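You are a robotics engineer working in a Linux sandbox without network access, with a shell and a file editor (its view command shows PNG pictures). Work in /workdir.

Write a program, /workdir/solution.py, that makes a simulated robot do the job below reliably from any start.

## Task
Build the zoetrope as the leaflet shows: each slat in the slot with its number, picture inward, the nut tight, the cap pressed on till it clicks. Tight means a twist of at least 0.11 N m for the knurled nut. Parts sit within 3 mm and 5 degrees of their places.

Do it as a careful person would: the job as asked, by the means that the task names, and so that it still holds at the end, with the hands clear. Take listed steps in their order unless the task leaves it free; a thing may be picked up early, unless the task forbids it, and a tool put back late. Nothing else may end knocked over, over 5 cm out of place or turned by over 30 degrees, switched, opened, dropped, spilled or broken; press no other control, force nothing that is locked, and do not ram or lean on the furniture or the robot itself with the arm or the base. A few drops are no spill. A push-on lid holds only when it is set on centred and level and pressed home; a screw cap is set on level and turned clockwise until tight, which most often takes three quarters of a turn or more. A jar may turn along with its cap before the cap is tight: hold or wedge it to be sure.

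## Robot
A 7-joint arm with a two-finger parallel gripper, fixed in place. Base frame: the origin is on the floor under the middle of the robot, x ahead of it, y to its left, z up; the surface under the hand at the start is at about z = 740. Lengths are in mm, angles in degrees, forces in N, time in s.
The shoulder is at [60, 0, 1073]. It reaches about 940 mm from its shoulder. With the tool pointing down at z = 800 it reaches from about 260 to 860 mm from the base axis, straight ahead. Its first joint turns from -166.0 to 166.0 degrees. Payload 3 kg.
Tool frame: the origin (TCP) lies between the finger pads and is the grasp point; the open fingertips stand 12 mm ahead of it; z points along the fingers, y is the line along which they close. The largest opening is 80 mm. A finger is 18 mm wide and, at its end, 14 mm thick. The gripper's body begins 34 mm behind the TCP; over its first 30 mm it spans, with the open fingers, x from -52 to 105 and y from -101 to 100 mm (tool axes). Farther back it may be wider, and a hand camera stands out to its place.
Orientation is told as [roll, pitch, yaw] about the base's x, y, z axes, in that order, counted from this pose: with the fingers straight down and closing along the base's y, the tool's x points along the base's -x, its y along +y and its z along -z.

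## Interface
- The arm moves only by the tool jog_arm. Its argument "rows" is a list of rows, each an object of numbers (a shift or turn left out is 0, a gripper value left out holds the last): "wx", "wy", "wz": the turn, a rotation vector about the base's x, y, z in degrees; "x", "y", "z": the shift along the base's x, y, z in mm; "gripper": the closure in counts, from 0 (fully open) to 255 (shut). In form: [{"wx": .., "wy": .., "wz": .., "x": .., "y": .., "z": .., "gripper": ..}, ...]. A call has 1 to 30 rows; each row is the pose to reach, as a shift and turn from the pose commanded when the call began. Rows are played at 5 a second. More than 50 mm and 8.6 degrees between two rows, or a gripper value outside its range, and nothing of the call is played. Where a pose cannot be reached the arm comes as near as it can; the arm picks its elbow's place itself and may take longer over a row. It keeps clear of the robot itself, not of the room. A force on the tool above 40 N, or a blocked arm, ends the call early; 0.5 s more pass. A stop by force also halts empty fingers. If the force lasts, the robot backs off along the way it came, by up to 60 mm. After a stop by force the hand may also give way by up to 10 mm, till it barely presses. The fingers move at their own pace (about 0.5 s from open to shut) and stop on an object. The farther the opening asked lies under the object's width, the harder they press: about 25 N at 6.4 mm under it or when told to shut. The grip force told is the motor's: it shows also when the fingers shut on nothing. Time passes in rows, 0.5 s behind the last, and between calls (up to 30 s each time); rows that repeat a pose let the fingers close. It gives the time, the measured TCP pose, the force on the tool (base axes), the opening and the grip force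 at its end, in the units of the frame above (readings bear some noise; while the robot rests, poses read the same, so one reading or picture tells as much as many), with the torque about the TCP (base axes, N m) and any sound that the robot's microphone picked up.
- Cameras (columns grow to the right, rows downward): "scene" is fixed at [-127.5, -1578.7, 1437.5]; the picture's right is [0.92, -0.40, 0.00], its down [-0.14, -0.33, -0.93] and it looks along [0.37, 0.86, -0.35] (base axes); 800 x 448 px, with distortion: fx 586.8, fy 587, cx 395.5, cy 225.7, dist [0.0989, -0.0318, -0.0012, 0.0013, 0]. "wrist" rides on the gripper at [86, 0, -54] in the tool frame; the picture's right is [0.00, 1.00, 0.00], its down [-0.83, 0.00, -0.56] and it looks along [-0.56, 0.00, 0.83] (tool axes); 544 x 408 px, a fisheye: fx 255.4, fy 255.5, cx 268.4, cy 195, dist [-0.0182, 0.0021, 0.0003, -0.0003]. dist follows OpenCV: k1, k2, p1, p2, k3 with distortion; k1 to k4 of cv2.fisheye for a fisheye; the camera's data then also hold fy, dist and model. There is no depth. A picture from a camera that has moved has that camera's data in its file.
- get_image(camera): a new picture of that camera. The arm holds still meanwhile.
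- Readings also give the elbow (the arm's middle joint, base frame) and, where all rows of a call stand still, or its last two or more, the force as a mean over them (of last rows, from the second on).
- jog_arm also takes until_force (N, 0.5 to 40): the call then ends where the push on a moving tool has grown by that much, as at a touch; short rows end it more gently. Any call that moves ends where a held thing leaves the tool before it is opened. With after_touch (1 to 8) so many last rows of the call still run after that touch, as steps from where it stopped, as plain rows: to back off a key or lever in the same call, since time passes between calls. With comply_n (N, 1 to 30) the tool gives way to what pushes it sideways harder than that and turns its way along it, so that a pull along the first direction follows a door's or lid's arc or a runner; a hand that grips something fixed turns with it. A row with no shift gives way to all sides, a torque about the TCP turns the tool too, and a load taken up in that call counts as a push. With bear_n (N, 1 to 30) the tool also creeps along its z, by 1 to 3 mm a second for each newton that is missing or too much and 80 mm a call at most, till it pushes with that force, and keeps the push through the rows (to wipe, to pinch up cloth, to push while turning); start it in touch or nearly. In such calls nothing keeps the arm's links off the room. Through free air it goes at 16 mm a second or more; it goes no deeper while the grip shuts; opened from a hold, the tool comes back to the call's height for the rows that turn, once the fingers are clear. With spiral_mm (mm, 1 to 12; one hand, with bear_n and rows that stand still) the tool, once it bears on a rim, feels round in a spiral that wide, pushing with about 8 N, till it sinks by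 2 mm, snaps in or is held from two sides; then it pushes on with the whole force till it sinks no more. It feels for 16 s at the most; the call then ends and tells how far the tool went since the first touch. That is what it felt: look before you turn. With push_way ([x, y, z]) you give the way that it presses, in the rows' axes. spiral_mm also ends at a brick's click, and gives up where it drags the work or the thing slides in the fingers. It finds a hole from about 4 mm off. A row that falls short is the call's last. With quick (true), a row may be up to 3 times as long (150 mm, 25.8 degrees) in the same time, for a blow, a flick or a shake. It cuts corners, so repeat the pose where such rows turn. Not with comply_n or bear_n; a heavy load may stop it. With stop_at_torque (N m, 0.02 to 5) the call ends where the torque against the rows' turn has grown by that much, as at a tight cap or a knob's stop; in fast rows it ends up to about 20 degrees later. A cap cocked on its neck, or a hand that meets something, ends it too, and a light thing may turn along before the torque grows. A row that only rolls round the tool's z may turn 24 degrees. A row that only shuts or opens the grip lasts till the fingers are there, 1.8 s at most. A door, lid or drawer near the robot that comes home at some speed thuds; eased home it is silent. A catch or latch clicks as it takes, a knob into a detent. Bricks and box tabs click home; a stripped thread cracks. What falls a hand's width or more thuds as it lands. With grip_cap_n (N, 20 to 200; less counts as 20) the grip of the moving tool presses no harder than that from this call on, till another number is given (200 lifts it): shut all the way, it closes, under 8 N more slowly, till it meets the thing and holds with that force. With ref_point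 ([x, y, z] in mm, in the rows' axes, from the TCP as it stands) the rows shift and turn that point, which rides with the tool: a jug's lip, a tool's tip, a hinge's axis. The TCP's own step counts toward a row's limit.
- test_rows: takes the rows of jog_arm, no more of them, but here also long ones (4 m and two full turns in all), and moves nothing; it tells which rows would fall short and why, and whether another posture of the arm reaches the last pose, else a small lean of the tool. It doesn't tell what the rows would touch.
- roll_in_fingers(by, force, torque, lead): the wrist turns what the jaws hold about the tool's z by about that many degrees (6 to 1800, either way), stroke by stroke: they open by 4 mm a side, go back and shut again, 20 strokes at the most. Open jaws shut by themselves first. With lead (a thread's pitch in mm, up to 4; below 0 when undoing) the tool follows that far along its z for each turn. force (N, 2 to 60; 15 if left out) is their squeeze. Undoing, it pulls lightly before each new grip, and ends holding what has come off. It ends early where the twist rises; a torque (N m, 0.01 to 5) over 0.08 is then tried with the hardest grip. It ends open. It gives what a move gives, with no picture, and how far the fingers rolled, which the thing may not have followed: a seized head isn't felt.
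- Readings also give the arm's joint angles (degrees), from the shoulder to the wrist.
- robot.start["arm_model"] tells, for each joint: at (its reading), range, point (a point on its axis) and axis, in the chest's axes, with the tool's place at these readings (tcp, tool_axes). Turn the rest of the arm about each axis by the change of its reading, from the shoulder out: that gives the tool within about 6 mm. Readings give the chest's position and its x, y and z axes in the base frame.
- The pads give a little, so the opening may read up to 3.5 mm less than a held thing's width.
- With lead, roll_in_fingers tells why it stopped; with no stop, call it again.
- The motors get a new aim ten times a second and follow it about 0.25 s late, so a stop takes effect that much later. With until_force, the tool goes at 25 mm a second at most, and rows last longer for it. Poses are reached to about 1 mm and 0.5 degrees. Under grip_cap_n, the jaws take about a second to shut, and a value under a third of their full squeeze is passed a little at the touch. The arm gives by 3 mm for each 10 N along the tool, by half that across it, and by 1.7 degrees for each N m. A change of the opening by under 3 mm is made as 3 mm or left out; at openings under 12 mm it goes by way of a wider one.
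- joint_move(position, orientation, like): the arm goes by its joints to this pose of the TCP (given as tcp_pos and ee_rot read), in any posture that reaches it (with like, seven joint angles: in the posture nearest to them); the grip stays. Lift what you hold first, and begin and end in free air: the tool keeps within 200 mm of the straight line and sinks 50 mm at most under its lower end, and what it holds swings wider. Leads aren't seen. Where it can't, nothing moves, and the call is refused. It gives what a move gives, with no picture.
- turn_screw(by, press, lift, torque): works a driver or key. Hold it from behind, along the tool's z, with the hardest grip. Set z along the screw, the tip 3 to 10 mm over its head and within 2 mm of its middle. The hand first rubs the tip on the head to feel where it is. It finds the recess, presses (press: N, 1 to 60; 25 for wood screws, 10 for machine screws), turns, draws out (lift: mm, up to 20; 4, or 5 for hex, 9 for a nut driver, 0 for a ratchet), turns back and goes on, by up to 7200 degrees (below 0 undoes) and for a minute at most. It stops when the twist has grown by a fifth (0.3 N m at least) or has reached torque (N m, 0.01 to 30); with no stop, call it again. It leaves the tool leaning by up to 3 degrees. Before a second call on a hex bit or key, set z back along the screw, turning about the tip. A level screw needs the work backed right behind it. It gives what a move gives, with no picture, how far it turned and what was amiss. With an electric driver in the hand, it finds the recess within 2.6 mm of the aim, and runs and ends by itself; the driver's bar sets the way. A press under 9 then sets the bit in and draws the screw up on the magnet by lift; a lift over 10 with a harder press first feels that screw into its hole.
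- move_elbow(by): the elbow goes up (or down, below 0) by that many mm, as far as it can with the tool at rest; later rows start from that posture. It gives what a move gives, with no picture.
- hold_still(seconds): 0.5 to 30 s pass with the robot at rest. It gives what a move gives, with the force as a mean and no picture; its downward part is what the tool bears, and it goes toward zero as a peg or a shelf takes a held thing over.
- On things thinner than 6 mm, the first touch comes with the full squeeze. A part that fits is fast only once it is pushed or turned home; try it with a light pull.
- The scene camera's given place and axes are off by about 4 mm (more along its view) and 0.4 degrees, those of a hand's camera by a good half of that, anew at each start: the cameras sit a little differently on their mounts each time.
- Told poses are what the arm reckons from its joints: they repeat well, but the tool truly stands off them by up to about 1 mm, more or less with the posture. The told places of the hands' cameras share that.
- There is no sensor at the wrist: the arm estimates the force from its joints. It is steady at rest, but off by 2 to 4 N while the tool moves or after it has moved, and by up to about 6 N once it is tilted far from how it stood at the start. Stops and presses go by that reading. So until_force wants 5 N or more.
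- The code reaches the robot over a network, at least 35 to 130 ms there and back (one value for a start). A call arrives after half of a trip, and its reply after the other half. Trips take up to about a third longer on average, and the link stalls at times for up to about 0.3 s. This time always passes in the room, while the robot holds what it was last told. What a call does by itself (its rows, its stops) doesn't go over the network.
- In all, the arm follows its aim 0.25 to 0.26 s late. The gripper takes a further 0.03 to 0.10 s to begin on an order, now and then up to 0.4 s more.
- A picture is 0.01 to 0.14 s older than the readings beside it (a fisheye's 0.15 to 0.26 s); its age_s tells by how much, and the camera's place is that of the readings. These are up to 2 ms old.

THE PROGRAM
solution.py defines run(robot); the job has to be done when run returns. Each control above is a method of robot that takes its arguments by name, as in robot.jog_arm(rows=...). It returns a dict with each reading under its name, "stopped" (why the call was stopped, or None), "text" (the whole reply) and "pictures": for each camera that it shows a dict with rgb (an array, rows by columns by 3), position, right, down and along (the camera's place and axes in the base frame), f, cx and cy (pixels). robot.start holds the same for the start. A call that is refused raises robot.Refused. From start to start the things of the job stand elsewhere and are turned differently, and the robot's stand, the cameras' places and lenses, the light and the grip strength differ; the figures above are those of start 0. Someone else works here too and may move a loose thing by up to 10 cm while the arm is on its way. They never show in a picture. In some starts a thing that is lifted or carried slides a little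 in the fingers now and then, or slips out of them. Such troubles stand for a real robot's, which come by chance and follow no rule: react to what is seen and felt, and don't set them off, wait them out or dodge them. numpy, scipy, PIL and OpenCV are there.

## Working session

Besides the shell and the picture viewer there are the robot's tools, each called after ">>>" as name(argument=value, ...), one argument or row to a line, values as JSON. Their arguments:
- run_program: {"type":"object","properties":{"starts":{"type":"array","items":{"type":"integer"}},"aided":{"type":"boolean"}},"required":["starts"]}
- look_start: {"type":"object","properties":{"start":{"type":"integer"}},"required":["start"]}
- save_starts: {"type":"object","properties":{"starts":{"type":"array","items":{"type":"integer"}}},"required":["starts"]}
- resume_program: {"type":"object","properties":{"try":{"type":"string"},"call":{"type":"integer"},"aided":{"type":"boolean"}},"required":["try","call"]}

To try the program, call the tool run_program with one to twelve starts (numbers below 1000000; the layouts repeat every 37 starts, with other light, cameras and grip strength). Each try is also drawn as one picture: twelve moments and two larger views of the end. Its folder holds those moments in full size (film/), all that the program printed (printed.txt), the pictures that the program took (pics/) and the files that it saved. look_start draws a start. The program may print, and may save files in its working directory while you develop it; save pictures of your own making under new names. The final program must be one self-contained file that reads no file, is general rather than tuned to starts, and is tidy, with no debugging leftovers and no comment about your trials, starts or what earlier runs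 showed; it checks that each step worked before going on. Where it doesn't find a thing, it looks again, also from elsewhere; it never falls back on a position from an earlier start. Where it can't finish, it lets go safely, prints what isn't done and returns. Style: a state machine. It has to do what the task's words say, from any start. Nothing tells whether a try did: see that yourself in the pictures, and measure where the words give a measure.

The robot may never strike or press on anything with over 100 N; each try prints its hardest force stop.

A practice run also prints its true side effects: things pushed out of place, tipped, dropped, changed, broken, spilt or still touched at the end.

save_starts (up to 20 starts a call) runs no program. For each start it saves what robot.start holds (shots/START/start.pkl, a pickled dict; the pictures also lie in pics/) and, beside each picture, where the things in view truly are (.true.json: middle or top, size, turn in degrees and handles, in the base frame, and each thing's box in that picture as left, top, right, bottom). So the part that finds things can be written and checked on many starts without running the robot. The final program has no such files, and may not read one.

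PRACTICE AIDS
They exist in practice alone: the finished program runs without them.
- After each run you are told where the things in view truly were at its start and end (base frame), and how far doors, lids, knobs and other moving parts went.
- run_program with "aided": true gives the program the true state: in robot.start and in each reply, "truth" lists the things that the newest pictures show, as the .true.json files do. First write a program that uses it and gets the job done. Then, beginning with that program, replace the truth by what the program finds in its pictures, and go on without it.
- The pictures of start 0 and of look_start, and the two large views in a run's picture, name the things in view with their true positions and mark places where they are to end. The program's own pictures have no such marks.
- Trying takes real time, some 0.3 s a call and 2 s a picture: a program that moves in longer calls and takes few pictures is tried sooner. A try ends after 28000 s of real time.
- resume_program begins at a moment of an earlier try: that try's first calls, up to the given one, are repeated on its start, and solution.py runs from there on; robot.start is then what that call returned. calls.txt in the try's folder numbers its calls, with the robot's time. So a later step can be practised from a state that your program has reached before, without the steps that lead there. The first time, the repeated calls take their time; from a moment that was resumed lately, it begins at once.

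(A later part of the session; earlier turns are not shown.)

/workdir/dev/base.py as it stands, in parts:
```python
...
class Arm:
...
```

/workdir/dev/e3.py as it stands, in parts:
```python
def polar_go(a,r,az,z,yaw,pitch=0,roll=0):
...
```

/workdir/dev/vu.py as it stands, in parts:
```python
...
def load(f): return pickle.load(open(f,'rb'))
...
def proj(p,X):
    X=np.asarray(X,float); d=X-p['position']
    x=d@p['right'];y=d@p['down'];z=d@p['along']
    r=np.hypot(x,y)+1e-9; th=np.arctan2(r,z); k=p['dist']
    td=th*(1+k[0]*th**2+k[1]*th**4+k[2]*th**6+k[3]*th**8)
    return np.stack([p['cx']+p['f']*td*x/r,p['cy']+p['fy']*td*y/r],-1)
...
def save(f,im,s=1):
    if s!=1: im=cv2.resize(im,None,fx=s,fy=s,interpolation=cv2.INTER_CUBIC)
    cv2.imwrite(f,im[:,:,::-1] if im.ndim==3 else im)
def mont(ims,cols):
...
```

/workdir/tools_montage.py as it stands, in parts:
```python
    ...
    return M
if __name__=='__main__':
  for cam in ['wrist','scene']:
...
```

>>> run_program(
  starts=[26,27,28,29,30,31,32,33,34,35,36],
  aided=true,
)

```text
start 26: the program ran to its end; ended at 58 s after 40 calls; force stops 0; side effects: none; picture: runs/009_start26/film.png
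truly, at the start (base frame, mm): iron foot middle [388.0, 279.0, 809.0], turned -177.0 degrees; wooden column middle [79.0, 555.0, 758.0], turned -131.0 degrees; slotted drum disk middle [187.0, 428.0, 757.0], turned 35.0 degrees; nylon collar middle [648.0, 153.0, 744.0], turned 33.0 degrees; picture slat middle [679.0, 231.0, 794.0], turned -39.0 degrees; picture slat middle [245.0, 640.0, 794.0], turned -47.0 degrees; picture slat middle [760.0, 165.0, 794.0], turned -39.0 degrees; picture slat middle [316.0, 563.0, 794.0], turned -47.0 degrees; picture slat middle [387.0, 487.0, 794.0], turned -47.0 degrees; picture slat middle [840.0, 99.0, 794.0], turned -39.0 degrees; picture slat middle [210.0, 678.0, 794.0], turned -47.0 degrees; picture slat middle [720.0, 198.0, 794.0], turned -39.0 degrees; picture slat middle [351.0, 525.0, 794.0], turned -47.0 degrees; picture slat middle [800.0, 132.0, 794.0], turned -39.0 degrees; picture slat middle [281.0, 601.0, 794.0], turned -47.0 degrees; picture slat middle [639.0, 264.0, 794.0], turned -39.0 degrees
truly, at the end (base frame, mm): iron foot middle [388.0, 279.0, 809.0], turned -177.0 degrees; wooden column middle [79.0, 555.0, 758.0], turned -131.0 degrees; thrust bearing middle [-5.0, 532.0, 745.0], turned -145.0 degrees; slotted drum disk middle [187.0, 428.0, 757.0], turned 35.0 degrees; picture slat middle [679.0, 231.0, 794.0], turned -39.0 degrees; picture slat middle [245.0, 640.0, 794.0], turned -47.0 degrees; picture slat middle [760.0, 165.0, 794.0], turned -39.0 degrees; picture slat middle [316.0, 563.0, 794.0], turned -47.0 degrees; picture slat middle [387.0, 487.0, 794.0], turned -47.0 degrees; picture slat middle [840.0, 99.0, 794.0], turned -39.0 degrees; picture slat middle [210.0, 678.0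, 794.0], turned -47.0 degrees; picture slat middle [720.0, 198.0, 794.0], turned -39.0 degrees; picture slat middle [351.0, 525.0, 794.0], turned -47.0 degrees; picture slat middle [800.0, 132.0, 794.0], turned -39.0 degrees; picture slat middle [281.0, 601.0, 794.0], turned -47.0 degrees; picture slat middle [639.0, 264.0, 794.0], turned -39.0 degrees
[68.8, 0.3, 4.6, 147.7, 0.6, 31.7, 89.5]
[61.6, 0.4, 11.8, 147.6, 0.0, 32.0, -179.9]

start 27: the program ran to its end; ended at 59 s after 40 calls; force stops 0; side effects: none; picture: runs/009_start27/film.png
truly, at the start (base frame, mm): iron foot middle [335.0, 355.0, 809.0], turned -147.0 degrees; wooden column middle [21.0, 637.0, 758.0], turned -109.0 degrees; thrust bearing middle [387.0, 791.0, 745.0], turned -50.0 degrees; slotted drum disk middle [216.0, 524.0, 757.0], turned -48.0 degrees; nylon collar middle [685.0, 77.0, 744.0], turned 88.0 degrees; picture slat middle [589.0, 320.0, 794.0], turned -40.0 degrees; picture slat middle [212.0, 742.0, 794.0], turned -45.0 degrees; picture slat middle [668.0, 253.0, 794.0], turned -40.0 degrees; picture slat middle [285.0, 668.0, 794.0], turned -45.0 degrees; picture slat middle [359.0, 595.0, 794.0], turned -45.0 degrees; picture slat middle [748.0, 186.0, 794.0], turned -40.0 degrees; picture slat middle [175.0, 779.0, 794.0], turned -45.0 degrees; picture slat middle [628.0, 286.0, 794.0], turned -40.0 degrees; picture slat middle [322.0, 632.0, 794.0], turned -45.0 degrees; picture slat middle [708.0, 219.0, 794.0], turned -40.0 degrees; picture slat middle [248.0, 705.0, 794.0], turned -45.0 degrees
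truly, at the end (base frame, mm): iron foot middle [335.0, 355.0, 809.0], turned -147.0 degrees; wooden column middle [21.0, 637.0, 758.0], turned -109.0 degrees; thrust bearing middle [387.0, 791.0, 745.0], turned -50.0 degrees; slotted drum disk middle [216.0, 524.0, 757.0], turned -48.0 degrees; nylon collar middle [685.0, 77.0, 744.0], turned 88.0 degrees; picture slat middle [589.0, 320.0, 794.0], turned -40.0 degrees; picture slat middle [212.0, 742.0, 794.0], turned -45.0 degrees; picture slat middle [668.0, 253.0, 794.0], turned -40.0 degrees; picture slat middle [285.0, 668.0, 794.0], turned -45.0 degrees; picture slat middle [359.0, 595.0, 794.0], turned -45.0 degrees; picture slat middle [748.0, 186.0, 794.0], turned -40.0 degrees; picture slat middle [175.0, 779.0, 794.0], turned -45.0 degrees; picture slat middle [628.0, 286.0, 794.0], turned -40.0 degrees; picture slat middle [322.0, 632.0, 794.0], turned -45.0 degrees; picture slat middle [708.0, 219.0, 794.0], turned -40.0 degrees; picture slat middle [248.0, 705.0, 794.0], turned -45.0 degrees
[73.2, 14.1, 0.2, 127.9, -0.2, 37.9, 90.1]
[36.9, 17.7, 36.4, 127.4, -16.4, 39.4, -168.7]

start 28: the program ran to its end; ended at 61 s after 41 calls; force stops 0; side effects: none; picture: runs/009_start28/film.png
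truly, at the start (base frame, mm): iron foot middle [400.0, -101.0, 809.0], turned -98.0 degrees; wooden column middle [401.0, 309.0, 758.0], turned 88.0 degrees; thrust bearing middle [466.0, 378.0, 745.0], turned -17.0 degrees; slotted drum disk middle [383.0, 141.0, 757.0], turned -94.0 degrees; nylon collar middle [387.0, -473.0, 744.0], turned -149.0 degrees; picture slat middle [610.0, -274.0, 794.0], turned -93.0 degrees; picture slat middle [549.0, 299.0, 794.0], turned -84.0 degrees; picture slat middle [604.0, -378.0, 794.0], turned -93.0 degrees; picture slat middle [561.0, 195.0, 794.0], turned -84.0 degrees; picture slat middle [572.0, 92.0, 794.0], turned -84.0 degrees; picture slat middle [598.0, -482.0, 794.0], turned -93.0 degrees; picture slat middle [543.0, 350.0, 794.0], turned -84.0 degrees; picture slat middle [607.0, -326.0, 794.0], turned -93.0 degrees; picture slat middle [566.0, 144.0, 794.0], turned -84.0 degrees; picture slat middle [601.0, -430.0, 794.0], turned -93.0 degrees; picture slat middle [555.0, 247.0, 794.0], turned -84.0 degrees
truly, at the end (base frame, mm): iron foot middle [400.0, -101.0, 809.0], turned -98.0 degrees; wooden column middle [401.0, 309.0, 758.0], turned 88.0 degrees; thrust bearing middle [466.0, 378.0, 745.0], turned -17.0 degrees; slotted drum disk middle [383.0, 141.0, 757.0], turned -94.0 degrees; picture slat middle [610.0, -274.0, 794.0], turned -93.0 degrees; picture slat middle [549.0, 299.0, 794.0], turned -84.0 degrees; picture slat middle [604.0, -378.0, 794.0], turned -93.0 degrees; picture slat middle [561.0, 195.0, 794.0], turned -84.0 degrees; picture slat middle [572.0, 92.0, 794.0], turned -84.0 degrees; picture slat middle [543.0, 350.0, 794.0], turned -84.0 degrees; picture slat middle [607.0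, -326.0, 794.0], turned -93.0 degrees; picture slat middle [566.0, 144.0, 794.0], turned -84.0 degrees; picture slat middle [601.0, -430.0, 794.0], turned -93.0 degrees; picture slat middle [555.0, 247.0, 794.0], turned -84.0 degrees; picture slat middle [613.0, -222.0, 794.0], turned -93.0 degrees; rim hoop middle [431.0, -306.0, 747.0], turned -95.0 degrees
[8.6, -14.8, 17.0, 164.4, 8.5, 30.1, 84.1]
[48.9, -15.8, -28.8, 164.2, -14.4, 30.3, -170.3]

start 29: the program ran to its end; ended at 59 s after 40 calls; force stops 0; side effects: none; picture: runs/009_start29/film.png
truly, at the start (base frame, mm): iron foot middle [351.0, 417.0, 809.0], turned 51.0 degrees; wooden column middle [308.0, 833.0, 758.0], turned 145.0 degrees; thrust bearing middle [205.0, 375.0, 745.0], turned 126.0 degrees; slotted drum disk middle [196.0, 592.0, 757.0], turned 133.0 degrees; picture slat middle [696.0, 366.0, 794.0], turned -51.0 degrees; picture slat middle [255.0, 756.0, 794.0], turned -47.0 degrees; picture slat middle [761.0, 285.0, 794.0], turned -51.0 degrees; picture slat middle [326.0, 680.0, 794.0], turned -47.0 degrees; picture slat middle [398.0, 604.0, 794.0], turned -47.0 degrees; picture slat middle [826.0, 204.0, 794.0], turned -51.0 degrees; picture slat middle [220.0, 793.0, 794.0], turned -47.0 degrees; picture slat middle [728.0, 325.0, 794.0], turned -51.0 degrees; picture slat middle [362.0, 642.0, 794.0], turned -47.0 degrees; picture slat middle [794.0, 244.0, 794.0], turned -51.0 degrees; picture slat middle [291.0, 718.0, 794.0], turned -47.0 degrees; picture slat middle [663.0, 406.0, 794.0], turned -51.0 degrees
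truly, at the end (base frame, mm): iron foot middle [351.0, 417.0, 809.0], turned 51.0 degrees; wooden column middle [308.0, 833.0, 758.0], turned 145.0 degrees; slotted drum disk middle [196.0, 592.0, 757.0], turned 133.0 degrees; picture slat middle [255.0, 756.0, 794.0], turned -47.0 degrees; picture slat middle [761.0, 285.0, 794.0], turned -51.0 degrees; picture slat middle [326.0, 680.0, 794.0], turned -47.0 degrees; picture slat middle [398.0, 604.0, 794.0], turned -47.0 degrees; picture slat middle [220.0, 793.0, 794.0], turned -47.0 degrees; picture slat middle [362.0, 642.0, 794.0], turned -47.0 degrees; picture slat middle [794.0, 244.0, 794.0], turned -51.0 degrees; picture slat middle [291.0, 718.0, 794.0], turned -47.0 degrees; picture slat middle [663.0, 406.0, 794.0], turned -51.0 degrees; rim hoop middle [582.0, 130.0, 747.0], turned -127.0 degrees; slat holder middle [309.0, 699.0, 749.0], turned -47.0 degrees
[103.9, 25.4, -28.1, 114.4, 17.0, 44.1, 78.7]
[61.9, 23.7, 15.9, 114.3, -9.5, 43.3, -173.7]

start 30: the program ran to its end; ended at 61 s after 40 calls; force stops 0; side effects: none; picture: runs/009_start30/film.png
truly, at the start (base frame, mm): iron foot middle [365.0, 269.0, 809.0], turned -33.0 degrees; wooden column middle [109.0, 574.0, 758.0], turned -135.0 degrees; slotted drum disk middle [191.0, 433.0, 757.0], turned -45.0 degrees; nylon collar middle [790.0, 335.0, 744.0], turned -109.0 degrees; picture slat middle [659.0, 244.0, 794.0], turned -49.0 degrees; picture slat middle [269.0, 595.0, 794.0], turned -46.0 degrees; picture slat middle [727.0, 165.0, 794.0], turned -49.0 degrees; picture slat middle [341.0, 520.0, 794.0], turned -46.0 degrees; picture slat middle [413.0, 445.0, 794.0], turned -46.0 degrees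; picture slat middle [795.0, 87.0, 794.0], turned -49.0 degrees; picture slat middle [233.0, 632.0, 794.0], turned -46.0 degrees; picture slat middle [693.0, 205.0, 794.0], turned -49.0 degrees; picture slat middle [377.0, 482.0, 794.0], turned -46.0 degrees; picture slat middle [761.0, 126.0, 794.0], turned -49.0 degrees; picture slat middle [305.0, 557.0, 794.0], turned -46.0 degrees; picture slat middle [625.0, 283.0, 794.0], turned -49.0 degrees
truly, at the end (base frame, mm): iron foot middle [365.0, 269.0, 809.0], turned -33.0 degrees; wooden column middle [109.0, 574.0, 758.0], turned -135.0 degrees; slotted drum disk middle [191.0, 433.0, 757.0], turned -45.0 degrees; nylon collar middle [790.0, 335.0, 744.0], turned -109.0 degrees; picture slat middle [659.0, 244.0, 794.0], turned -49.0 degrees; picture slat middle [269.0, 595.0, 794.0], turned -46.0 degrees; picture slat middle [727.0, 165.0, 794.0], turned -49.0 degrees; picture slat middle [341.0, 520.0, 794.0], turned -46.0 degrees; picture slat middle [413.0, 445.0, 794.0], turned -46.0 degrees; picture slat middle [795.0, 87.0, 794.0], turned -49.0 degrees; picture slat middle [233.0, 632.0, 794.0], turned -46.0 degrees; picture slat middle [693.0, 205.0, 794.0], turned -49.0 degrees; picture slat middle [377.0, 482.0, 794.0], turned -46.0 degrees; picture slat middle [761.0, 126.0, 794.0], turned -49.0 degrees; picture slat middle [305.0, 557.0, 794.0], turned -46.0 degrees; picture slat middle [625.0, 283.0, 794.0], turned -49.0 degrees
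[55.2, 1.4, 17.9, 146.2, -1.3, 32.7, 90.9]
[47.5, 1.3, 25.6, 146.5, -1.0, 32.4, -179.0]

start 31: the program ran to its end; ended at 59 s after 40 calls; force stops 0; side effects: none; picture: runs/009_start31/film.png
truly, at the start (base frame, mm): iron foot middle [405.0, 267.0, 809.0], turned 24.0 degrees; wooden column middle [86.0, 539.0, 758.0], turned -79.0 degrees; slotted drum disk middle [190.0, 401.0, 757.0], turned -45.0 degrees; nylon collar middle [675.0, -34.0, 744.0], turned -55.0 degrees; picture slat middle [687.0, 241.0, 794.0], turned -51.0 degrees; picture slat middle [198.0, 628.0, 794.0], turned -33.0 degrees; picture slat middle [753.0, 161.0, 794.0], turned -51.0 degrees; picture slat middle [284.0, 570.0, 794.0], turned -33.0 degrees; picture slat middle [371.0, 513.0, 794.0], turned -33.0 degrees; picture slat middle [819.0, 80.0, 794.0], turned -51.0 degrees; picture slat middle [154.0, 656.0, 794.0], turned -33.0 degrees; picture slat middle [720.0, 201.0, 794.0], turned -51.0 degrees; picture slat middle [328.0, 542.0, 794.0], turned -33.0 degrees; picture slat middle [786.0, 120.0, 794.0], turned -51.0 degrees; picture slat middle [241.0, 599.0, 794.0], turned -33.0 degrees; picture slat middle [654.0, 281.0, 794.0], turned -51.0 degrees
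truly, at the end (base frame, mm): iron foot middle [405.0, 267.0, 809.0], turned 24.0 degrees; wooden column middle [86.0, 539.0, 758.0], turned -79.0 degrees; thrust bearing middle [8.0, 550.0, 745.0], turned 37.0 degrees; slotted drum disk middle [190.0, 401.0, 757.0], turned -45.0 degrees; picture slat middle [687.0, 241.0, 794.0], turned -51.0 degrees; picture slat middle [198.0, 628.0, 794.0], turned -33.0 degrees; picture slat middle [753.0, 161.0, 794.0], turned -51.0 degrees; picture slat middle [284.0, 570.0, 794.0], turned -33.0 degrees; picture slat middle [371.0, 513.0, 794.0], turned -33.0 degrees; picture slat middle [819.0, 80.0, 794.0], turned -51.0 degrees; picture slat middle [154.0, 656.0, 794.0], turned -33.0 degrees; picture slat middle [720.0, 201.0, 794.0], turned -51.0 degrees; picture slat middle [328.0, 542.0, 794.0], turned -33.0 degrees; picture slat middle [786.0, 120.0, 794.0], turned -51.0 degrees; picture slat middle [241.0, 599.0, 794.0], turned -33.0 degrees; picture slat middle [654.0, 281.0, 794.0], turned -51.0 degrees
[29.5, -4.5, 43.5, 152.2, 6.0, 31.1, 85.8]
[45.3, -3.5, 27.3, 152.0, 3.0, 31.1, -182.3]

start 32: the program ran to its end; ended at 60 s after 40 calls; force stops 0; side effects: none; picture: runs/009_start32/film.png
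truly, at the start (base frame, mm): iron foot middle [527.0, 321.0, 809.0], turned -19.0 degrees; wooden column middle [258.0, 705.0, 758.0], turned 174.0 degrees; thrust bearing middle [156.0, 625.0, 745.0], turned -157.0 degrees; slotted drum disk middle [326.0, 512.0, 757.0], turned 135.0 degrees; nylon collar middle [684.0, -57.0, 744.0], turned 149.0 degrees; picture slat middle [782.0, 247.0, 794.0], turned -49.0 degrees; picture slat middle [411.0, 645.0, 794.0], turned -47.0 degrees; picture slat middle [849.0, 168.0, 794.0], turned -49.0 degrees; picture slat middle [482.0, 569.0, 794.0], turned -47.0 degrees; picture slat middle [553.0, 493.0, 794.0], turned -47.0 degrees; picture slat middle [917.0, 89.0, 794.0], turned -49.0 degrees; picture slat middle [376.0, 683.0, 794.0], turned -47.0 degrees; picture slat middle [815.0, 207.0, 794.0], turned -49.0 degrees; picture slat middle [517.0, 531.0, 794.0], turned -47.0 degrees; picture slat middle [883.0, 128.0, 794.0], turned -49.0 degrees; picture slat middle [447.0, 607.0, 794.0], turned -47.0 degrees
truly, at the end (base frame, mm): iron foot middle [527.0, 321.0, 809.0], turned -19.0 degrees; wooden column middle [258.0, 705.0, 758.0], turned 174.0 degrees; thrust bearing middle [156.0, 625.0, 745.0], turned -157.0 degrees; slotted drum disk middle [326.0, 512.0, 757.0], turned 135.0 degrees; nylon collar middle [684.0, -57.0, 744.0], turned 149.0 degrees; picture slat middle [782.0, 247.0, 794.0], turned -49.0 degrees; picture slat middle [411.0, 645.0, 794.0], turned -47.0 degrees; picture slat middle [849.0, 168.0, 794.0], turned -49.0 degrees; picture slat middle [482.0, 569.0, 794.0], turned -47.0 degrees; picture slat middle [553.0, 493.0, 794.0], turned -47.0 degrees; picture slat middle [917.0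, 89.0, 794.0], turned -49.0 degrees; picture slat middle [376.0, 683.0, 794.0], turned -47.0 degrees; picture slat middle [815.0, 207.0, 794.0], turned -49.0 degrees; picture slat middle [517.0, 531.0, 794.0], turned -47.0 degrees; picture slat middle [883.0, 128.0, 794.0], turned -49.0 degrees; picture slat middle [447.0, 607.0, 794.0], turned -47.0 degrees
[63.2, 18.3, -0.7, 121.4, 0.6, 40.4, 89.5]
[22.3, 24.4, 41.2, 120.4, -23.5, 43.2, -164.2]

start 33: the program ran to its end; ended at 58 s after 40 calls; force stops 0; side effects: none; picture: runs/009_start33/film.png
truly, at the start (base frame, mm): iron foot middle [358.0, 325.0, 809.0], turned 54.0 degrees; wooden column middle [12.0, 665.0, 758.0], turned 66.0 degrees; slotted drum disk middle [217.0, 504.0, 757.0], turned -36.0 degrees; nylon collar middle [569.0, 36.0, 744.0], turned 133.0 degrees; picture slat middle [619.0, 365.0, 794.0], turned -49.0 degrees; picture slat middle [249.0, 707.0, 794.0], turned -44.0 degrees; picture slat middle [688.0, 287.0, 794.0], turned -49.0 degrees; picture slat middle [323.0, 634.0, 794.0], turned -44.0 degrees; picture slat middle [397.0, 561.0, 794.0], turned -44.0 degrees; picture slat middle [757.0, 209.0, 794.0], turned -49.0 degrees; picture slat middle [211.0, 743.0, 794.0], turned -44.0 degrees; picture slat middle [654.0, 326.0, 794.0], turned -49.0 degrees; picture slat middle [360.0, 597.0, 794.0], turned -44.0 degrees; picture slat middle [722.0, 248.0, 794.0], turned -49.0 degrees; picture slat middle [286.0, 670.0, 794.0], turned -44.0 degrees; picture slat middle [585.0, 404.0, 794.0], turned -49.0 degrees
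truly, at the end (base frame, mm): iron foot middle [358.0, 325.0, 809.0], turned 54.0 degrees; wooden column middle [12.0, 665.0, 758.0], turned 66.0 degrees; slotted drum disk middle [217.0, 504.0, 757.0], turned -36.0 degrees; picture slat middle [619.0, 365.0, 794.0], turned -49.0 degrees; picture slat middle [249.0, 707.0, 794.0], turned -44.0 degrees; picture slat middle [688.0, 287.0, 794.0], turned -49.0 degrees; picture slat middle [323.0, 634.0, 794.0], turned -44.0 degrees; picture slat middle [397.0, 561.0, 794.0], turned -44.0 degrees; picture slat middle [211.0, 743.0, 794.0], turned -44.0 degrees; picture slat middle [654.0, 326.0, 794.0], turned -49.0 degrees; picture slat middle [360.0, 597.0, 794.0], turned -44.0 degrees; picture slat middle [722.0, 248.0, 794.0], turned -49.0 degrees; picture slat middle [286.0, 670.0, 794.0], turned -44.0 degrees; picture slat middle [585.0, 404.0, 794.0], turned -49.0 degrees; rim hoop middle [531.0, 184.0, 747.0], turned -46.0 degrees; slat holder middle [304.0, 652.0, 749.0], turned -44.0 degrees
[67.5, 11.7, 5.1, 131.9, -1.3, 36.2, 90.9]
[32.8, 15.1, 39.5, 131.3, -15.8, 37.9, -169.1]

start 34: the program ran to its end; ended at 59 s after 40 calls; force stops 0; side effects: none; picture: runs/009_start34/film.png
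truly, at the start (base frame, mm): iron foot middle [424.0, 433.0, 809.0], turned -99.0 degrees; wooden column middle [100.0, 624.0, 758.0], turned 134.0 degrees; slotted drum disk middle [197.0, 515.0, 757.0], turned -50.0 degrees; nylon collar middle [302.0, 327.0, 744.0], turned 85.0 degrees; picture slat middle [620.0, 314.0, 794.0], turned -43.0 degrees; picture slat middle [214.0, 727.0, 794.0], turned -45.0 degrees; picture slat middle [696.0, 244.0, 794.0], turned -43.0 degrees; picture slat middle [287.0, 653.0, 794.0], turned -45.0 degrees; picture slat middle [361.0, 580.0, 794.0], turned -45.0 degrees; picture slat middle [773.0, 173.0, 794.0], turned -43.0 degrees; picture slat middle [177.0, 764.0, 794.0], turned -45.0 degrees; picture slat middle [658.0, 279.0, 794.0], turned -43.0 degrees; picture slat middle [324.0, 617.0, 794.0], turned -45.0 degrees; picture slat middle [734.0, 209.0, 794.0], turned -43.0 degrees; picture slat middle [250.0, 690.0, 794.0], turned -45.0 degrees; picture slat middle [581.0, 349.0, 794.0], turned -43.0 degrees
truly, at the end (base frame, mm): iron foot middle [424.0, 433.0, 809.0], turned -99.0 degrees; wooden column middle [100.0, 624.0, 758.0], turned 134.0 degrees; thrust bearing middle [376.0, 654.0, 745.0], turned -134.0 degrees; slotted drum disk middle [197.0, 515.0, 757.0], turned -50.0 degrees; nylon collar middle [302.0, 327.0, 744.0], turned 85.0 degrees; picture slat middle [214.0, 727.0, 794.0], turned -45.0 degrees; picture slat middle [287.0, 653.0, 794.0], turned -45.0 degrees; picture slat middle [361.0, 580.0, 794.0], turned -45.0 degrees; picture slat middle [177.0, 764.0, 794.0], turned -45.0 degrees; picture slat middle [324.0, 617.0, 794.0], turned -45.0 degrees; picture slat middle [250.0, 690.0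, 794.0], turned -45.0 degrees; picture slat middle [581.0, 349.0, 794.0], turned -43.0 degrees; rim hoop middle [516.0, 161.0, 747.0], turned -40.0 degrees; slat holder middle [269.0, 672.0, 749.0], turned -45.0 degrees
[53.1, 13.4, 21.8, 130.4, -8.2, 37.5, 95.7]
[14.3, 25.6, 60.7, 129.0, -33.3, 42.8, -156.9]

start 35: the program ran to its end; ended at 62 s after 40 calls; force stops 0; side effects: none; picture: runs/009_start35/film.png
truly, at the start (base frame, mm): iron foot middle [521.0, 319.0, 809.0], turned -162.0 degrees; wooden column middle [265.0, 725.0, 758.0], turned -136.0 degrees; thrust bearing middle [135.0, 601.0, 745.0], turned 45.0 degrees; slotted drum disk middle [319.0, 468.0, 757.0], turned -43.0 degrees; nylon collar middle [768.0, -96.0, 744.0], turned 5.0 degrees; picture slat middle [718.0, 337.0, 794.0], turned -43.0 degrees; picture slat middle [387.0, 677.0, 794.0], turned -55.0 degrees; picture slat middle [795.0, 266.0, 794.0], turned -43.0 degrees; picture slat middle [446.0, 591.0, 794.0], turned -55.0 degrees; picture slat middle [505.0, 506.0, 794.0], turned -55.0 degrees; picture slat middle [871.0, 196.0, 794.0], turned -43.0 degrees; picture slat middle [357.0, 720.0, 794.0], turned -55.0 degrees; picture slat middle [756.0, 301.0, 794.0], turned -43.0 degrees; picture slat middle [475.0, 548.0, 794.0], turned -55.0 degrees; picture slat middle [833.0, 231.0, 794.0], turned -43.0 degrees; picture slat middle [416.0, 634.0, 794.0], turned -55.0 degrees
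truly, at the end (base frame, mm): iron foot middle [521.0, 319.0, 809.0], turned -162.0 degrees; wooden column middle [265.0, 725.0, 758.0], turned -136.0 degrees; thrust bearing middle [135.0, 601.0, 745.0], turned 45.0 degrees; slotted drum disk middle [319.0, 468.0, 757.0], turned -43.0 degrees; nylon collar middle [768.0, -96.0, 744.0], turned 5.0 degrees; picture slat middle [718.0, 337.0, 794.0], turned -43.0 degrees; picture slat middle [387.0, 677.0, 794.0], turned -55.0 degrees; picture slat middle [795.0, 266.0, 794.0], turned -43.0 degrees; picture slat middle [446.0, 591.0, 794.0], turned -55.0 degrees; picture slat middle [505.0, 506.0, 794.0], turned -55.0 degrees; picture slat middle [871.0, 196.0, 794.0], turned -43.0 degrees; picture slat middle [357.0, 720.0, 794.0], turned -55.0 degrees; picture slat middle [756.0, 301.0, 794.0], turned -43.0 degrees; picture slat middle [475.0, 548.0, 794.0], turned -55.0 degrees; picture slat middle [833.0, 231.0, 794.0], turned -43.0 degrees; picture slat middle [416.0, 634.0, 794.0], turned -55.0 degrees
[38.9, 13.5, 22.0, 130.3, -8.4, 37.4, 95.8]
[-3.2, 29.3, 64.6, 128.0, -38.1, 45.4, -153.9]

start 36: the program ran to its end; ended at 66 s after 42 calls; force stops 0; side effects: none; picture: runs/009_start36/film.png
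truly, at the start (base frame, mm): iron foot middle [289.0, -294.0, 809.0], turned -42.0 degrees; wooden column middle [668.0, -54.0, 758.0], turned -54.0 degrees; thrust bearing middle [681.0, -393.0, 745.0], turned 28.0 degrees; slotted drum disk middle [418.0, -95.0, 757.0], turned -134.0 degrees; picture slat middle [268.0, -579.0, 794.0], turned -140.0 degrees; picture slat middle [594.0, -177.0, 794.0], turned -130.0 degrees; picture slat middle [189.0, -647.0, 794.0], turned -140.0 degrees; picture slat middle [528.0, -256.0, 794.0], turned -130.0 degrees; picture slat middle [461.0, -336.0, 794.0], turned -130.0 degrees; picture slat middle [110.0, -714.0, 794.0], turned -140.0 degrees; picture slat middle [628.0, -137.0, 794.0], turned -130.0 degrees; picture slat middle [228.0, -613.0, 794.0], turned -140.0 degrees; picture slat middle [494.0, -296.0, 794.0], turned -130.0 degrees; picture slat middle [149.0, -681.0, 794.0], turned -140.0 degrees; picture slat middle [561.0, -217.0, 794.0], turned -130.0 degrees; picture slat middle [307.0, -546.0, 794.0], turned -140.0 degrees
truly, at the end (base frame, mm): iron foot middle [289.0, -294.0, 809.0], turned -42.0 degrees; wooden column middle [668.0, -54.0, 758.0], turned -54.0 degrees; slotted drum disk middle [418.0, -95.0, 757.0], turned -134.0 degrees; picture slat middle [268.0, -579.0, 794.0], turned -140.0 degrees; picture slat middle [594.0, -177.0, 794.0], turned -130.0 degrees; picture slat middle [189.0, -647.0, 794.0], turned -140.0 degrees; picture slat middle [528.0, -256.0, 794.0], turned -130.0 degrees; picture slat middle [461.0, -336.0, 794.0], turned -130.0 degrees; picture slat middle [110.0, -714.0, 794.0], turned -140.0 degrees; picture slat middle [628.0, -137.0, 794.0], turned -130.0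 degrees; picture slat middle [228.0, -613.0, 794.0], turned -140.0 degrees; picture slat middle [494.0, -296.0, 794.0], turned -130.0 degrees; picture slat middle [561.0, -217.0, 794.0], turned -130.0 degrees; picture slat middle [307.0, -546.0, 794.0], turned -140.0 degrees; rim hoop middle [118.0, -471.0, 747.0], turned -45.0 degrees; knurled nut middle [190.0, -237.0, 747.0], turned 29.0 degrees
[8.0, -12.3, -25.1, 161.4, -10.3, 29.9, 97.1]
[50.7, -29.1, -73.4, 158.1, -45.7, 40.8, -147.6]
```

```bash
cd /workdir
mkdir -p data; for d in runs/00[6-9]_start*; do s=${d##*start}; ln -sfn ../$d data/$s; done; ls data | wc -l
cat > dev/truths.py <<'E'
from vu import *
import json
T={}
for s in range(37):
    th={}
    L=[load(f'../data/{s}/{n}.pkl')['truth'] for n in ['s%d'%i for i in range(11)]+['c%d'%i for i in range(8)]]
    for l in L:
        for t in l:
            th.setdefault(t['name'],{})[tuple(t['centre'])]=t
    T[s]={k:list(v.values()) for k,v in th.items()}
pickle.dump(T,open('../data/T.pkl','wb'))
names={}
for s in T:
    for k,v in T[s].items(): names.setdefault(k,[]).append((s,len(v),tuple(v[0]['size']),v[0]['tilt'],tuple(v[0]['foot_top_z'])))
for k,v in names.items(): print(k,len(v),set(x[1:] for x in v))
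E
cd dev; python3 truths.py
```

```text
37Traceback (most recent call last):
  File "/workdir/dev/truths.py", line 6, in <module>
    L=[load(f'../data/{s}/{n}.pkl')['truth'] for n in ['s%d'%i for i in range(11)]+['c%d'%i for i in range(8)]]
       ~~~~^^^^^^^^^^^^^^^^^^^^^^^^
  File "/workdir/dev/vu.py", line 2, in load
    def load(f): return pickle.load(open(f,'rb'))
                                    ~~~~^^^^^^^^
FileNotFoundError: [Errno 2] No such file or directory: '../data/4/s10.pkl'
```

```bash
cd /workdir/dev; sed -i "s/for n in \['s%d'%i for i in range(11)\]+\['c%d'%i for i in range(8)\]\]/for n in ['s%d'%i for i in range(11)]+['c%d'%i for i in range(8)] if os.path.exists(f'..\/data\/{s}\/{n}.pkl')]/; s/^import json/import json,os/" truths.py; python3 truths.py; tail -4 ../data/4/calls.txt; python3 -c "
from vu import *
from scipy.spatial.transform import Rotation as Rot
for s in [4,6,5]:
  for i in range(5,11):
    try: d=load(f'../data/{s}/s{i}.pkl')
    except: continue
    p=d['p']; print(s,i,p,round(np.hypot(p[0]-60,p[1])),round(np.degrees(np.arctan2(p[1],p[0]-60))),Rot.from_matrix(d['R']@np.diag([-1,1,-1])).as_euler('xyz',degrees=True).round(1))
for s in [4,6,7,25,5]:
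  st=load(f'../shots/{s}/start.pkl'); print(s,st['joint angles'],st['arm_model']['range'],st['chest position'])
"
```

```text
iron foot 37 {(1, (134.0, 134.0, 137.0), 0, (740.0, 877.0))}
wooden column 37 {(1, (36.0, 36.0, 36.0), 0, (740.0, 776.0))}
thrust bearing 37 {(1, (30.0, 30.0, 10.0), 0, (740.0, 750.0))}
slotted drum disk 37 {(1, (201.0, 201.0, 34.0), 0, (740.0, 774.0))}
nylon collar 37 {(1, (24.0, 24.0, 9.0), 0, (740.0, 749.0))}
picture slat 37 {(12, (41.0, 5.0, 96.0), 0, (746.0, 842.0)), (11, (41.0, 5.0, 96.0), 0, (746.0, 842.0))}
rim hoop 18 {(1, (200.0, 200.0, 14.0), 0, (740.0, 754.0))}
knurled nut 4 {(1, (28.0, 28.0, 14.0), 0, (740.0, 754.0))}
slat holder 5 {(1, (320.0, 56.0, 19.0), 0, (740.0, 759.0))}
zoetrope leaflet 1 {(1, (420.0, 193.0, 265.0), 0, (740.0, 1005.0))}
spindle cap 3 {(1, (18.0, 18.0, 18.0), 0, (740.0, 758.0))}
19 22.9 s get_image
20 23.7 s jog_arm
21 23.8 s get_image
22 24.5 s jog_arm
4 5 [ 484.4 -505.9 1059.4] 660 -50 [ -0.2  20.1 -49.9]
4 6 [ 676.5 -236.2 1059.6] 660 -21 [  0.1  20.1 -21.3]
4 7 [ 712.9   91.8 1060.4] 659 8 [-0.1 20.   8.1]
4 8 [ 670.6  247.7 1060.7] 659 22 [ 0.2 19.7 22.5]
4 9 [ 669.8  250.8 1060.2] 659 22 [ 0.3 19.9 22.5]
6 5 [ 484.1 -505.5 1060.1] 660 -50 [ -0.1  19.9 -50.1]
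6 6 [ 676.4 -236.5 1060.1] 660 -21 [ -0.2  20.2 -21.1]
6 7 [ 713.9   92.2 1060.2] 660 8 [ 0.1 20.   7.9]
6 8 [ 671.7  247.4 1060.1] 660 22 [ 0.  19.7 22. ]
6 9 [ 670.4  249.5 1059.7] 659 22 [-0.  19.9 22. ]
5 5 [ 484.9 -505.8 1059.6] 661 -50 [ -0.2  20.2 -50. ]
5 6 [ 675.5 -236.  1060.3] 659 -21 [  0.2  19.8 -21.2]
5 7 [ 713.9   91.8 1060.5] 660 8 [-0.2 20.1  8.2]
5 8 [ 587.2  397.1 1059.4] 660 37 [ 0.1 20.  36.8]
5 9 [ 327.8  602.5 1060.1] 659 66 [ 0.  19.9 66.1]
5 10 [   2.4  657.1 1060.3] 660 95 [ 0.1 19.9 95.1]
4 [70.4, -32.0, 0.9, 154.6, 0.6, 57.4, 70.9] [[-164.0, 164.0], [-99.0, 99.0], [-164.0, 164.0], [6.0, 174.0], [-164.0, 164.0], [-33.0, 179.0], [-209.0, 119.0]] [0.1, 0.1, 1073.0]
6 [66.6, -27.4, 1.2, 155.8, 0.7, 51.6, 67.2] [[-164.0, 164.0], [-99.0, 99.0], [-164.0, 164.0], [6.0, 174.0], [-164.0, 164.0], [-33.0, 179.0], [-209.0, 119.0]] [0.1, -0.0, 1072.9]
7 [72.7, -8.2, 0.2, 136.4, 0.1, 51.8, 72.8] [[-164.0, 164.0], [-99.0, 99.0], [-164.0, 164.0], [6.0, 174.0], [-164.0, 164.0], [-33.0, 179.0], [-209.0, 119.0]] [0.0, -0.0, 1073.1]
25 [70.1, -21.7, 1.3, 153.5, 0.7, 48.3, 70.8] [[-164.0, 164.0], [-99.0, 99.0], [-164.0, 164.0], [6.0, 174.0], [-164.0, 164.0], [-33.0, 179.0], [-209.0, 119.0]] [-0.0, -0.1, 1072.9]
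5 [46.1, -17.3, 0.1, 139.6, 0.0, 57.7, 46.1] [[-164.0, 164.0], [-99.0, 99.0], [-164.0, 164.0], [6.0, 174.0], [-164.0, 164.0], [-33.0, 179.0], [-209.0, 119.0]] [0.1, 0.0, 1073.0]
```

```bash
cd /workdir; cat dev/base.py > solution.py; sed -n '1,/^def run/p' dev/e3.py | head -n -1 >> solution.py; cat >> solution.py <<'E'
def run(robot):
    a=Arm(robot)
    print(a.last['joint angles'],a.last['elbow'])
    polar_go(a,660,37,1060,37,20); print(a.last['text'])
    o=robot.joint_move(position=[587,397,1060],orientation=[0,20,37],like=[37,20,0,90,0,60,0]); print(o['text'])
    o=robot.test_rows(rows=[dict(x=300,y=100),dict(x=400,y=0,z=-300)]); print(o)
E
tail -8 data/4/calls.txt
```

```text
15 18.6 s get_image
16 21.2 s jog_arm
17 21.3 s get_image
18 22.8 s jog_arm
19 22.9 s get_image
20 23.7 s jog_arm
21 23.8 s get_image
22 24.5 s jog_arm
```

>>> resume_program(
  try="runs/007_start4",
  call=18,
)

```text
start 4: the program ran to its end; ended at 29 s after 3 calls; force stops 0; side effects: none; picture: runs/010_start4/film.png
truly, at the start (base frame, mm): iron foot middle [178.0, 470.0, 809.0], turned -151.0 degrees; wooden column middle [-50.0, 750.0, 758.0], turned -15.0 degrees; thrust bearing middle [86.0, 380.0, 745.0], turned 71.0 degrees; slotted drum disk middle [11.0, 612.0, 757.0], turned -45.0 degrees; nylon collar middle [666.0, 318.0, 744.0], turned 159.0 degrees; picture slat middle [393.0, 456.0, 794.0], turned -47.0 degrees; picture slat middle [60.0, 821.0, 794.0], turned -39.0 degrees; picture slat middle [464.0, 380.0, 794.0], turned -47.0 degrees; picture slat middle [141.0, 756.0, 794.0], turned -39.0 degrees; picture slat middle [221.0, 690.0, 794.0], turned -39.0 degrees; picture slat middle [535.0, 304.0, 794.0], turned -47.0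 degrees; picture slat middle [19.0, 854.0, 794.0], turned -39.0 degrees; picture slat middle [428.0, 418.0, 794.0], turned -47.0 degrees; picture slat middle [181.0, 723.0, 794.0], turned -39.0 degrees; picture slat middle [499.0, 342.0, 794.0], turned -47.0 degrees; picture slat middle [100.0, 789.0, 794.0], turned -39.0 degrees
truly, at the end (base frame, mm): iron foot middle [178.0, 470.0, 809.0], turned -151.0 degrees; wooden column middle [-50.0, 750.0, 758.0], turned -15.0 degrees; thrust bearing middle [86.0, 380.0, 745.0], turned 71.0 degrees; slotted drum disk middle [11.0, 612.0, 757.0], turned -45.0 degrees; nylon collar middle [666.0, 318.0, 744.0], turned 159.0 degrees; picture slat middle [393.0, 456.0, 794.0], turned -47.0 degrees; picture slat middle [60.0, 821.0, 794.0], turned -39.0 degrees; picture slat middle [464.0, 380.0, 794.0], turned -47.0 degrees; picture slat middle [141.0, 756.0, 794.0], turned -39.0 degrees; picture slat middle [221.0, 690.0, 794.0], turned -39.0 degrees; picture slat middle [535.0, 304.0, 794.0], turned -47.0 degrees; picture slat middle [19.0, 854.0, 794.0], turned -39.0 degrees; picture slat middle [428.0, 418.0, 794.0], turned -47.0 degrees; picture slat middle [181.0, 723.0, 794.0], turned -39.0 degrees; picture slat middle [499.0, 342.0, 794.0], turned -47.0 degrees; picture slat middle [100.0, 789.0, 794.0], turned -39.0 degrees
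[163.6, -68.7, -90.1, 60.6, -62.2, 118.0, 26.4] [366.0, -3.8, 1188.3]
t: 23.6
tcp_pos: [670.1, 250.1, 1060.0]
ee_rot: [0.3, 19.9, 22.5]
wrist_force: [-0.6, -0.8, -0.7]
moment: [0.06, -0.19, -0.13]
finger_gap: 79.9
grasp_force: 0.1
joint angles: [164.0, -68.7, -90.3, 60.2, -62.1, 118.1, 26.4]
elbow: [366.1, -1.9, 1186.8]
out of reach, approached as far as the arm can: row 1 (row 1: joint 1 at its end (1 is at the shoulder); short by 40.0 mm and 4.0 degrees)
joints allow a turn about the tool's z of: [90.0, -230.0]
chest position: [0.1, 0.1, 1073.0]
chest axes: [[1.0, 0.0, 0.0], [0.0, 1.0, 0.0], [0.0, 0.0, 1.0]]
t: 28.9
tcp_pos: [587.1, 397.0, 1059.9]
ee_rot: [0.0, 19.9, 36.8]
wrist_force: [-1.8, 0.4, -0.7]
moment: [-0.14, -0.13, 0.31]
finger_gap: 79.9
grasp_force: 0.1
joint angles: [38.0, 36.6, -1.5, 64.5, 0.9, 98.7, -0.3]
elbow: [261.9, 155.0, 1277.8]
chest position: [0.1, 0.1, 1073.0]
chest axes: [[1.0, -0.0001, 0.0], [0.0001, 1.0, 0.0], [0.0, 0.0, 1.0]]
{'stopped': None, 'text': 'would fall short: row 1, 2 (row 1: the arm is stretched; short by 274.0 mm and 0.0 degrees; no clear posture reaches the last pose from here)', 'would fall short': 'row 1, 2 (row 1: the arm is stretched; short by 274.0 mm and 0.0 degrees; no clear posture reaches the last pose from here)', 'pictures': {}}
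```

```bash
cd /workdir
cd dev; cat > mos.py <<'E'
from vu import *
import os
def mosaic(s,res=2.5,z=745):
    W,H=int(2000/res),int(1200/res)
    j,i=np.meshgrid(np.arange(W),np.arange(H))
    X=np.stack([1050-i*res,1000-j*res,z+0*i],-1).astype(float)
    best=np.zeros((H,W)); out=np.zeros((H,W,3),np.uint8)
    for k in range(11):
        f=f'../data/{s}/s{k}.pkl'
        if not os.path.exists(f): continue
        p=load(f)['pic']; m=proj(p,X).astype(np.float32)
        ok=(m[...,1]>2)&(m[...,1]<250)&(np.hypot(m[...,0]-p['cx'],m[...,1]-p['cy'])<255)
        sc=ok/np.linalg.norm(X-p['position'],axis=-1)
        im=cv2.remap(p['rgb'],m[...,0],m[...,1],1)
        u=sc>best; out[u]=im[u]; best[u]=sc[u]
    cv2.putText(out,str(s),(5,25),0,1,(255,255,0),2)
    return out
if __name__=='__main__':
    save('../tmp/a.png',mont([mosaic(s) for s in [1,3,5,14,24,27,29,30,32]],3))
    T=load('../data/T.pkl')
    for s in range(37):
        o=[]
        for k,v in T[s].items():
            if 'leaflet' in k or 'holder' in k: continue
            r=max(np.hypot(t['centre'][0]-60,t['centre'][1]) for t in v)
            if r>780: o.append((k.split()[-1],round(r)))
        if o: print(s,o)
E
python3 mos.py
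```

```text
1 [('slat', 848)]
3 [('column', 790), ('bearing', 843), ('collar', 828)]
4 [('slat', 855)]
5 [('slat', 790), ('bearing', 839)]
7 [('column', 794), ('slat', 810), ('bearing', 785)]
9 [('slat', 852)]
10 [('bearing', 828), ('slat', 814)]
14 [('slat', 782)]
16 [('collar', 835)]
18 [('slat', 793), ('bearing', 795)]
19 [('slat', 849)]
20 [('slat', 788)]
22 [('bearing', 809), ('slat', 805)]
24 [('column', 882), ('slat', 835), ('collar', 786)]
26 [('slat', 786)]
27 [('bearing', 856), ('slat', 787)]
29 [('column', 869), ('slat', 809)]
30 [('collar', 803)]
32 [('slat', 862)]
33 [('bearing', 815)]
35 [('slat', 834)]
```

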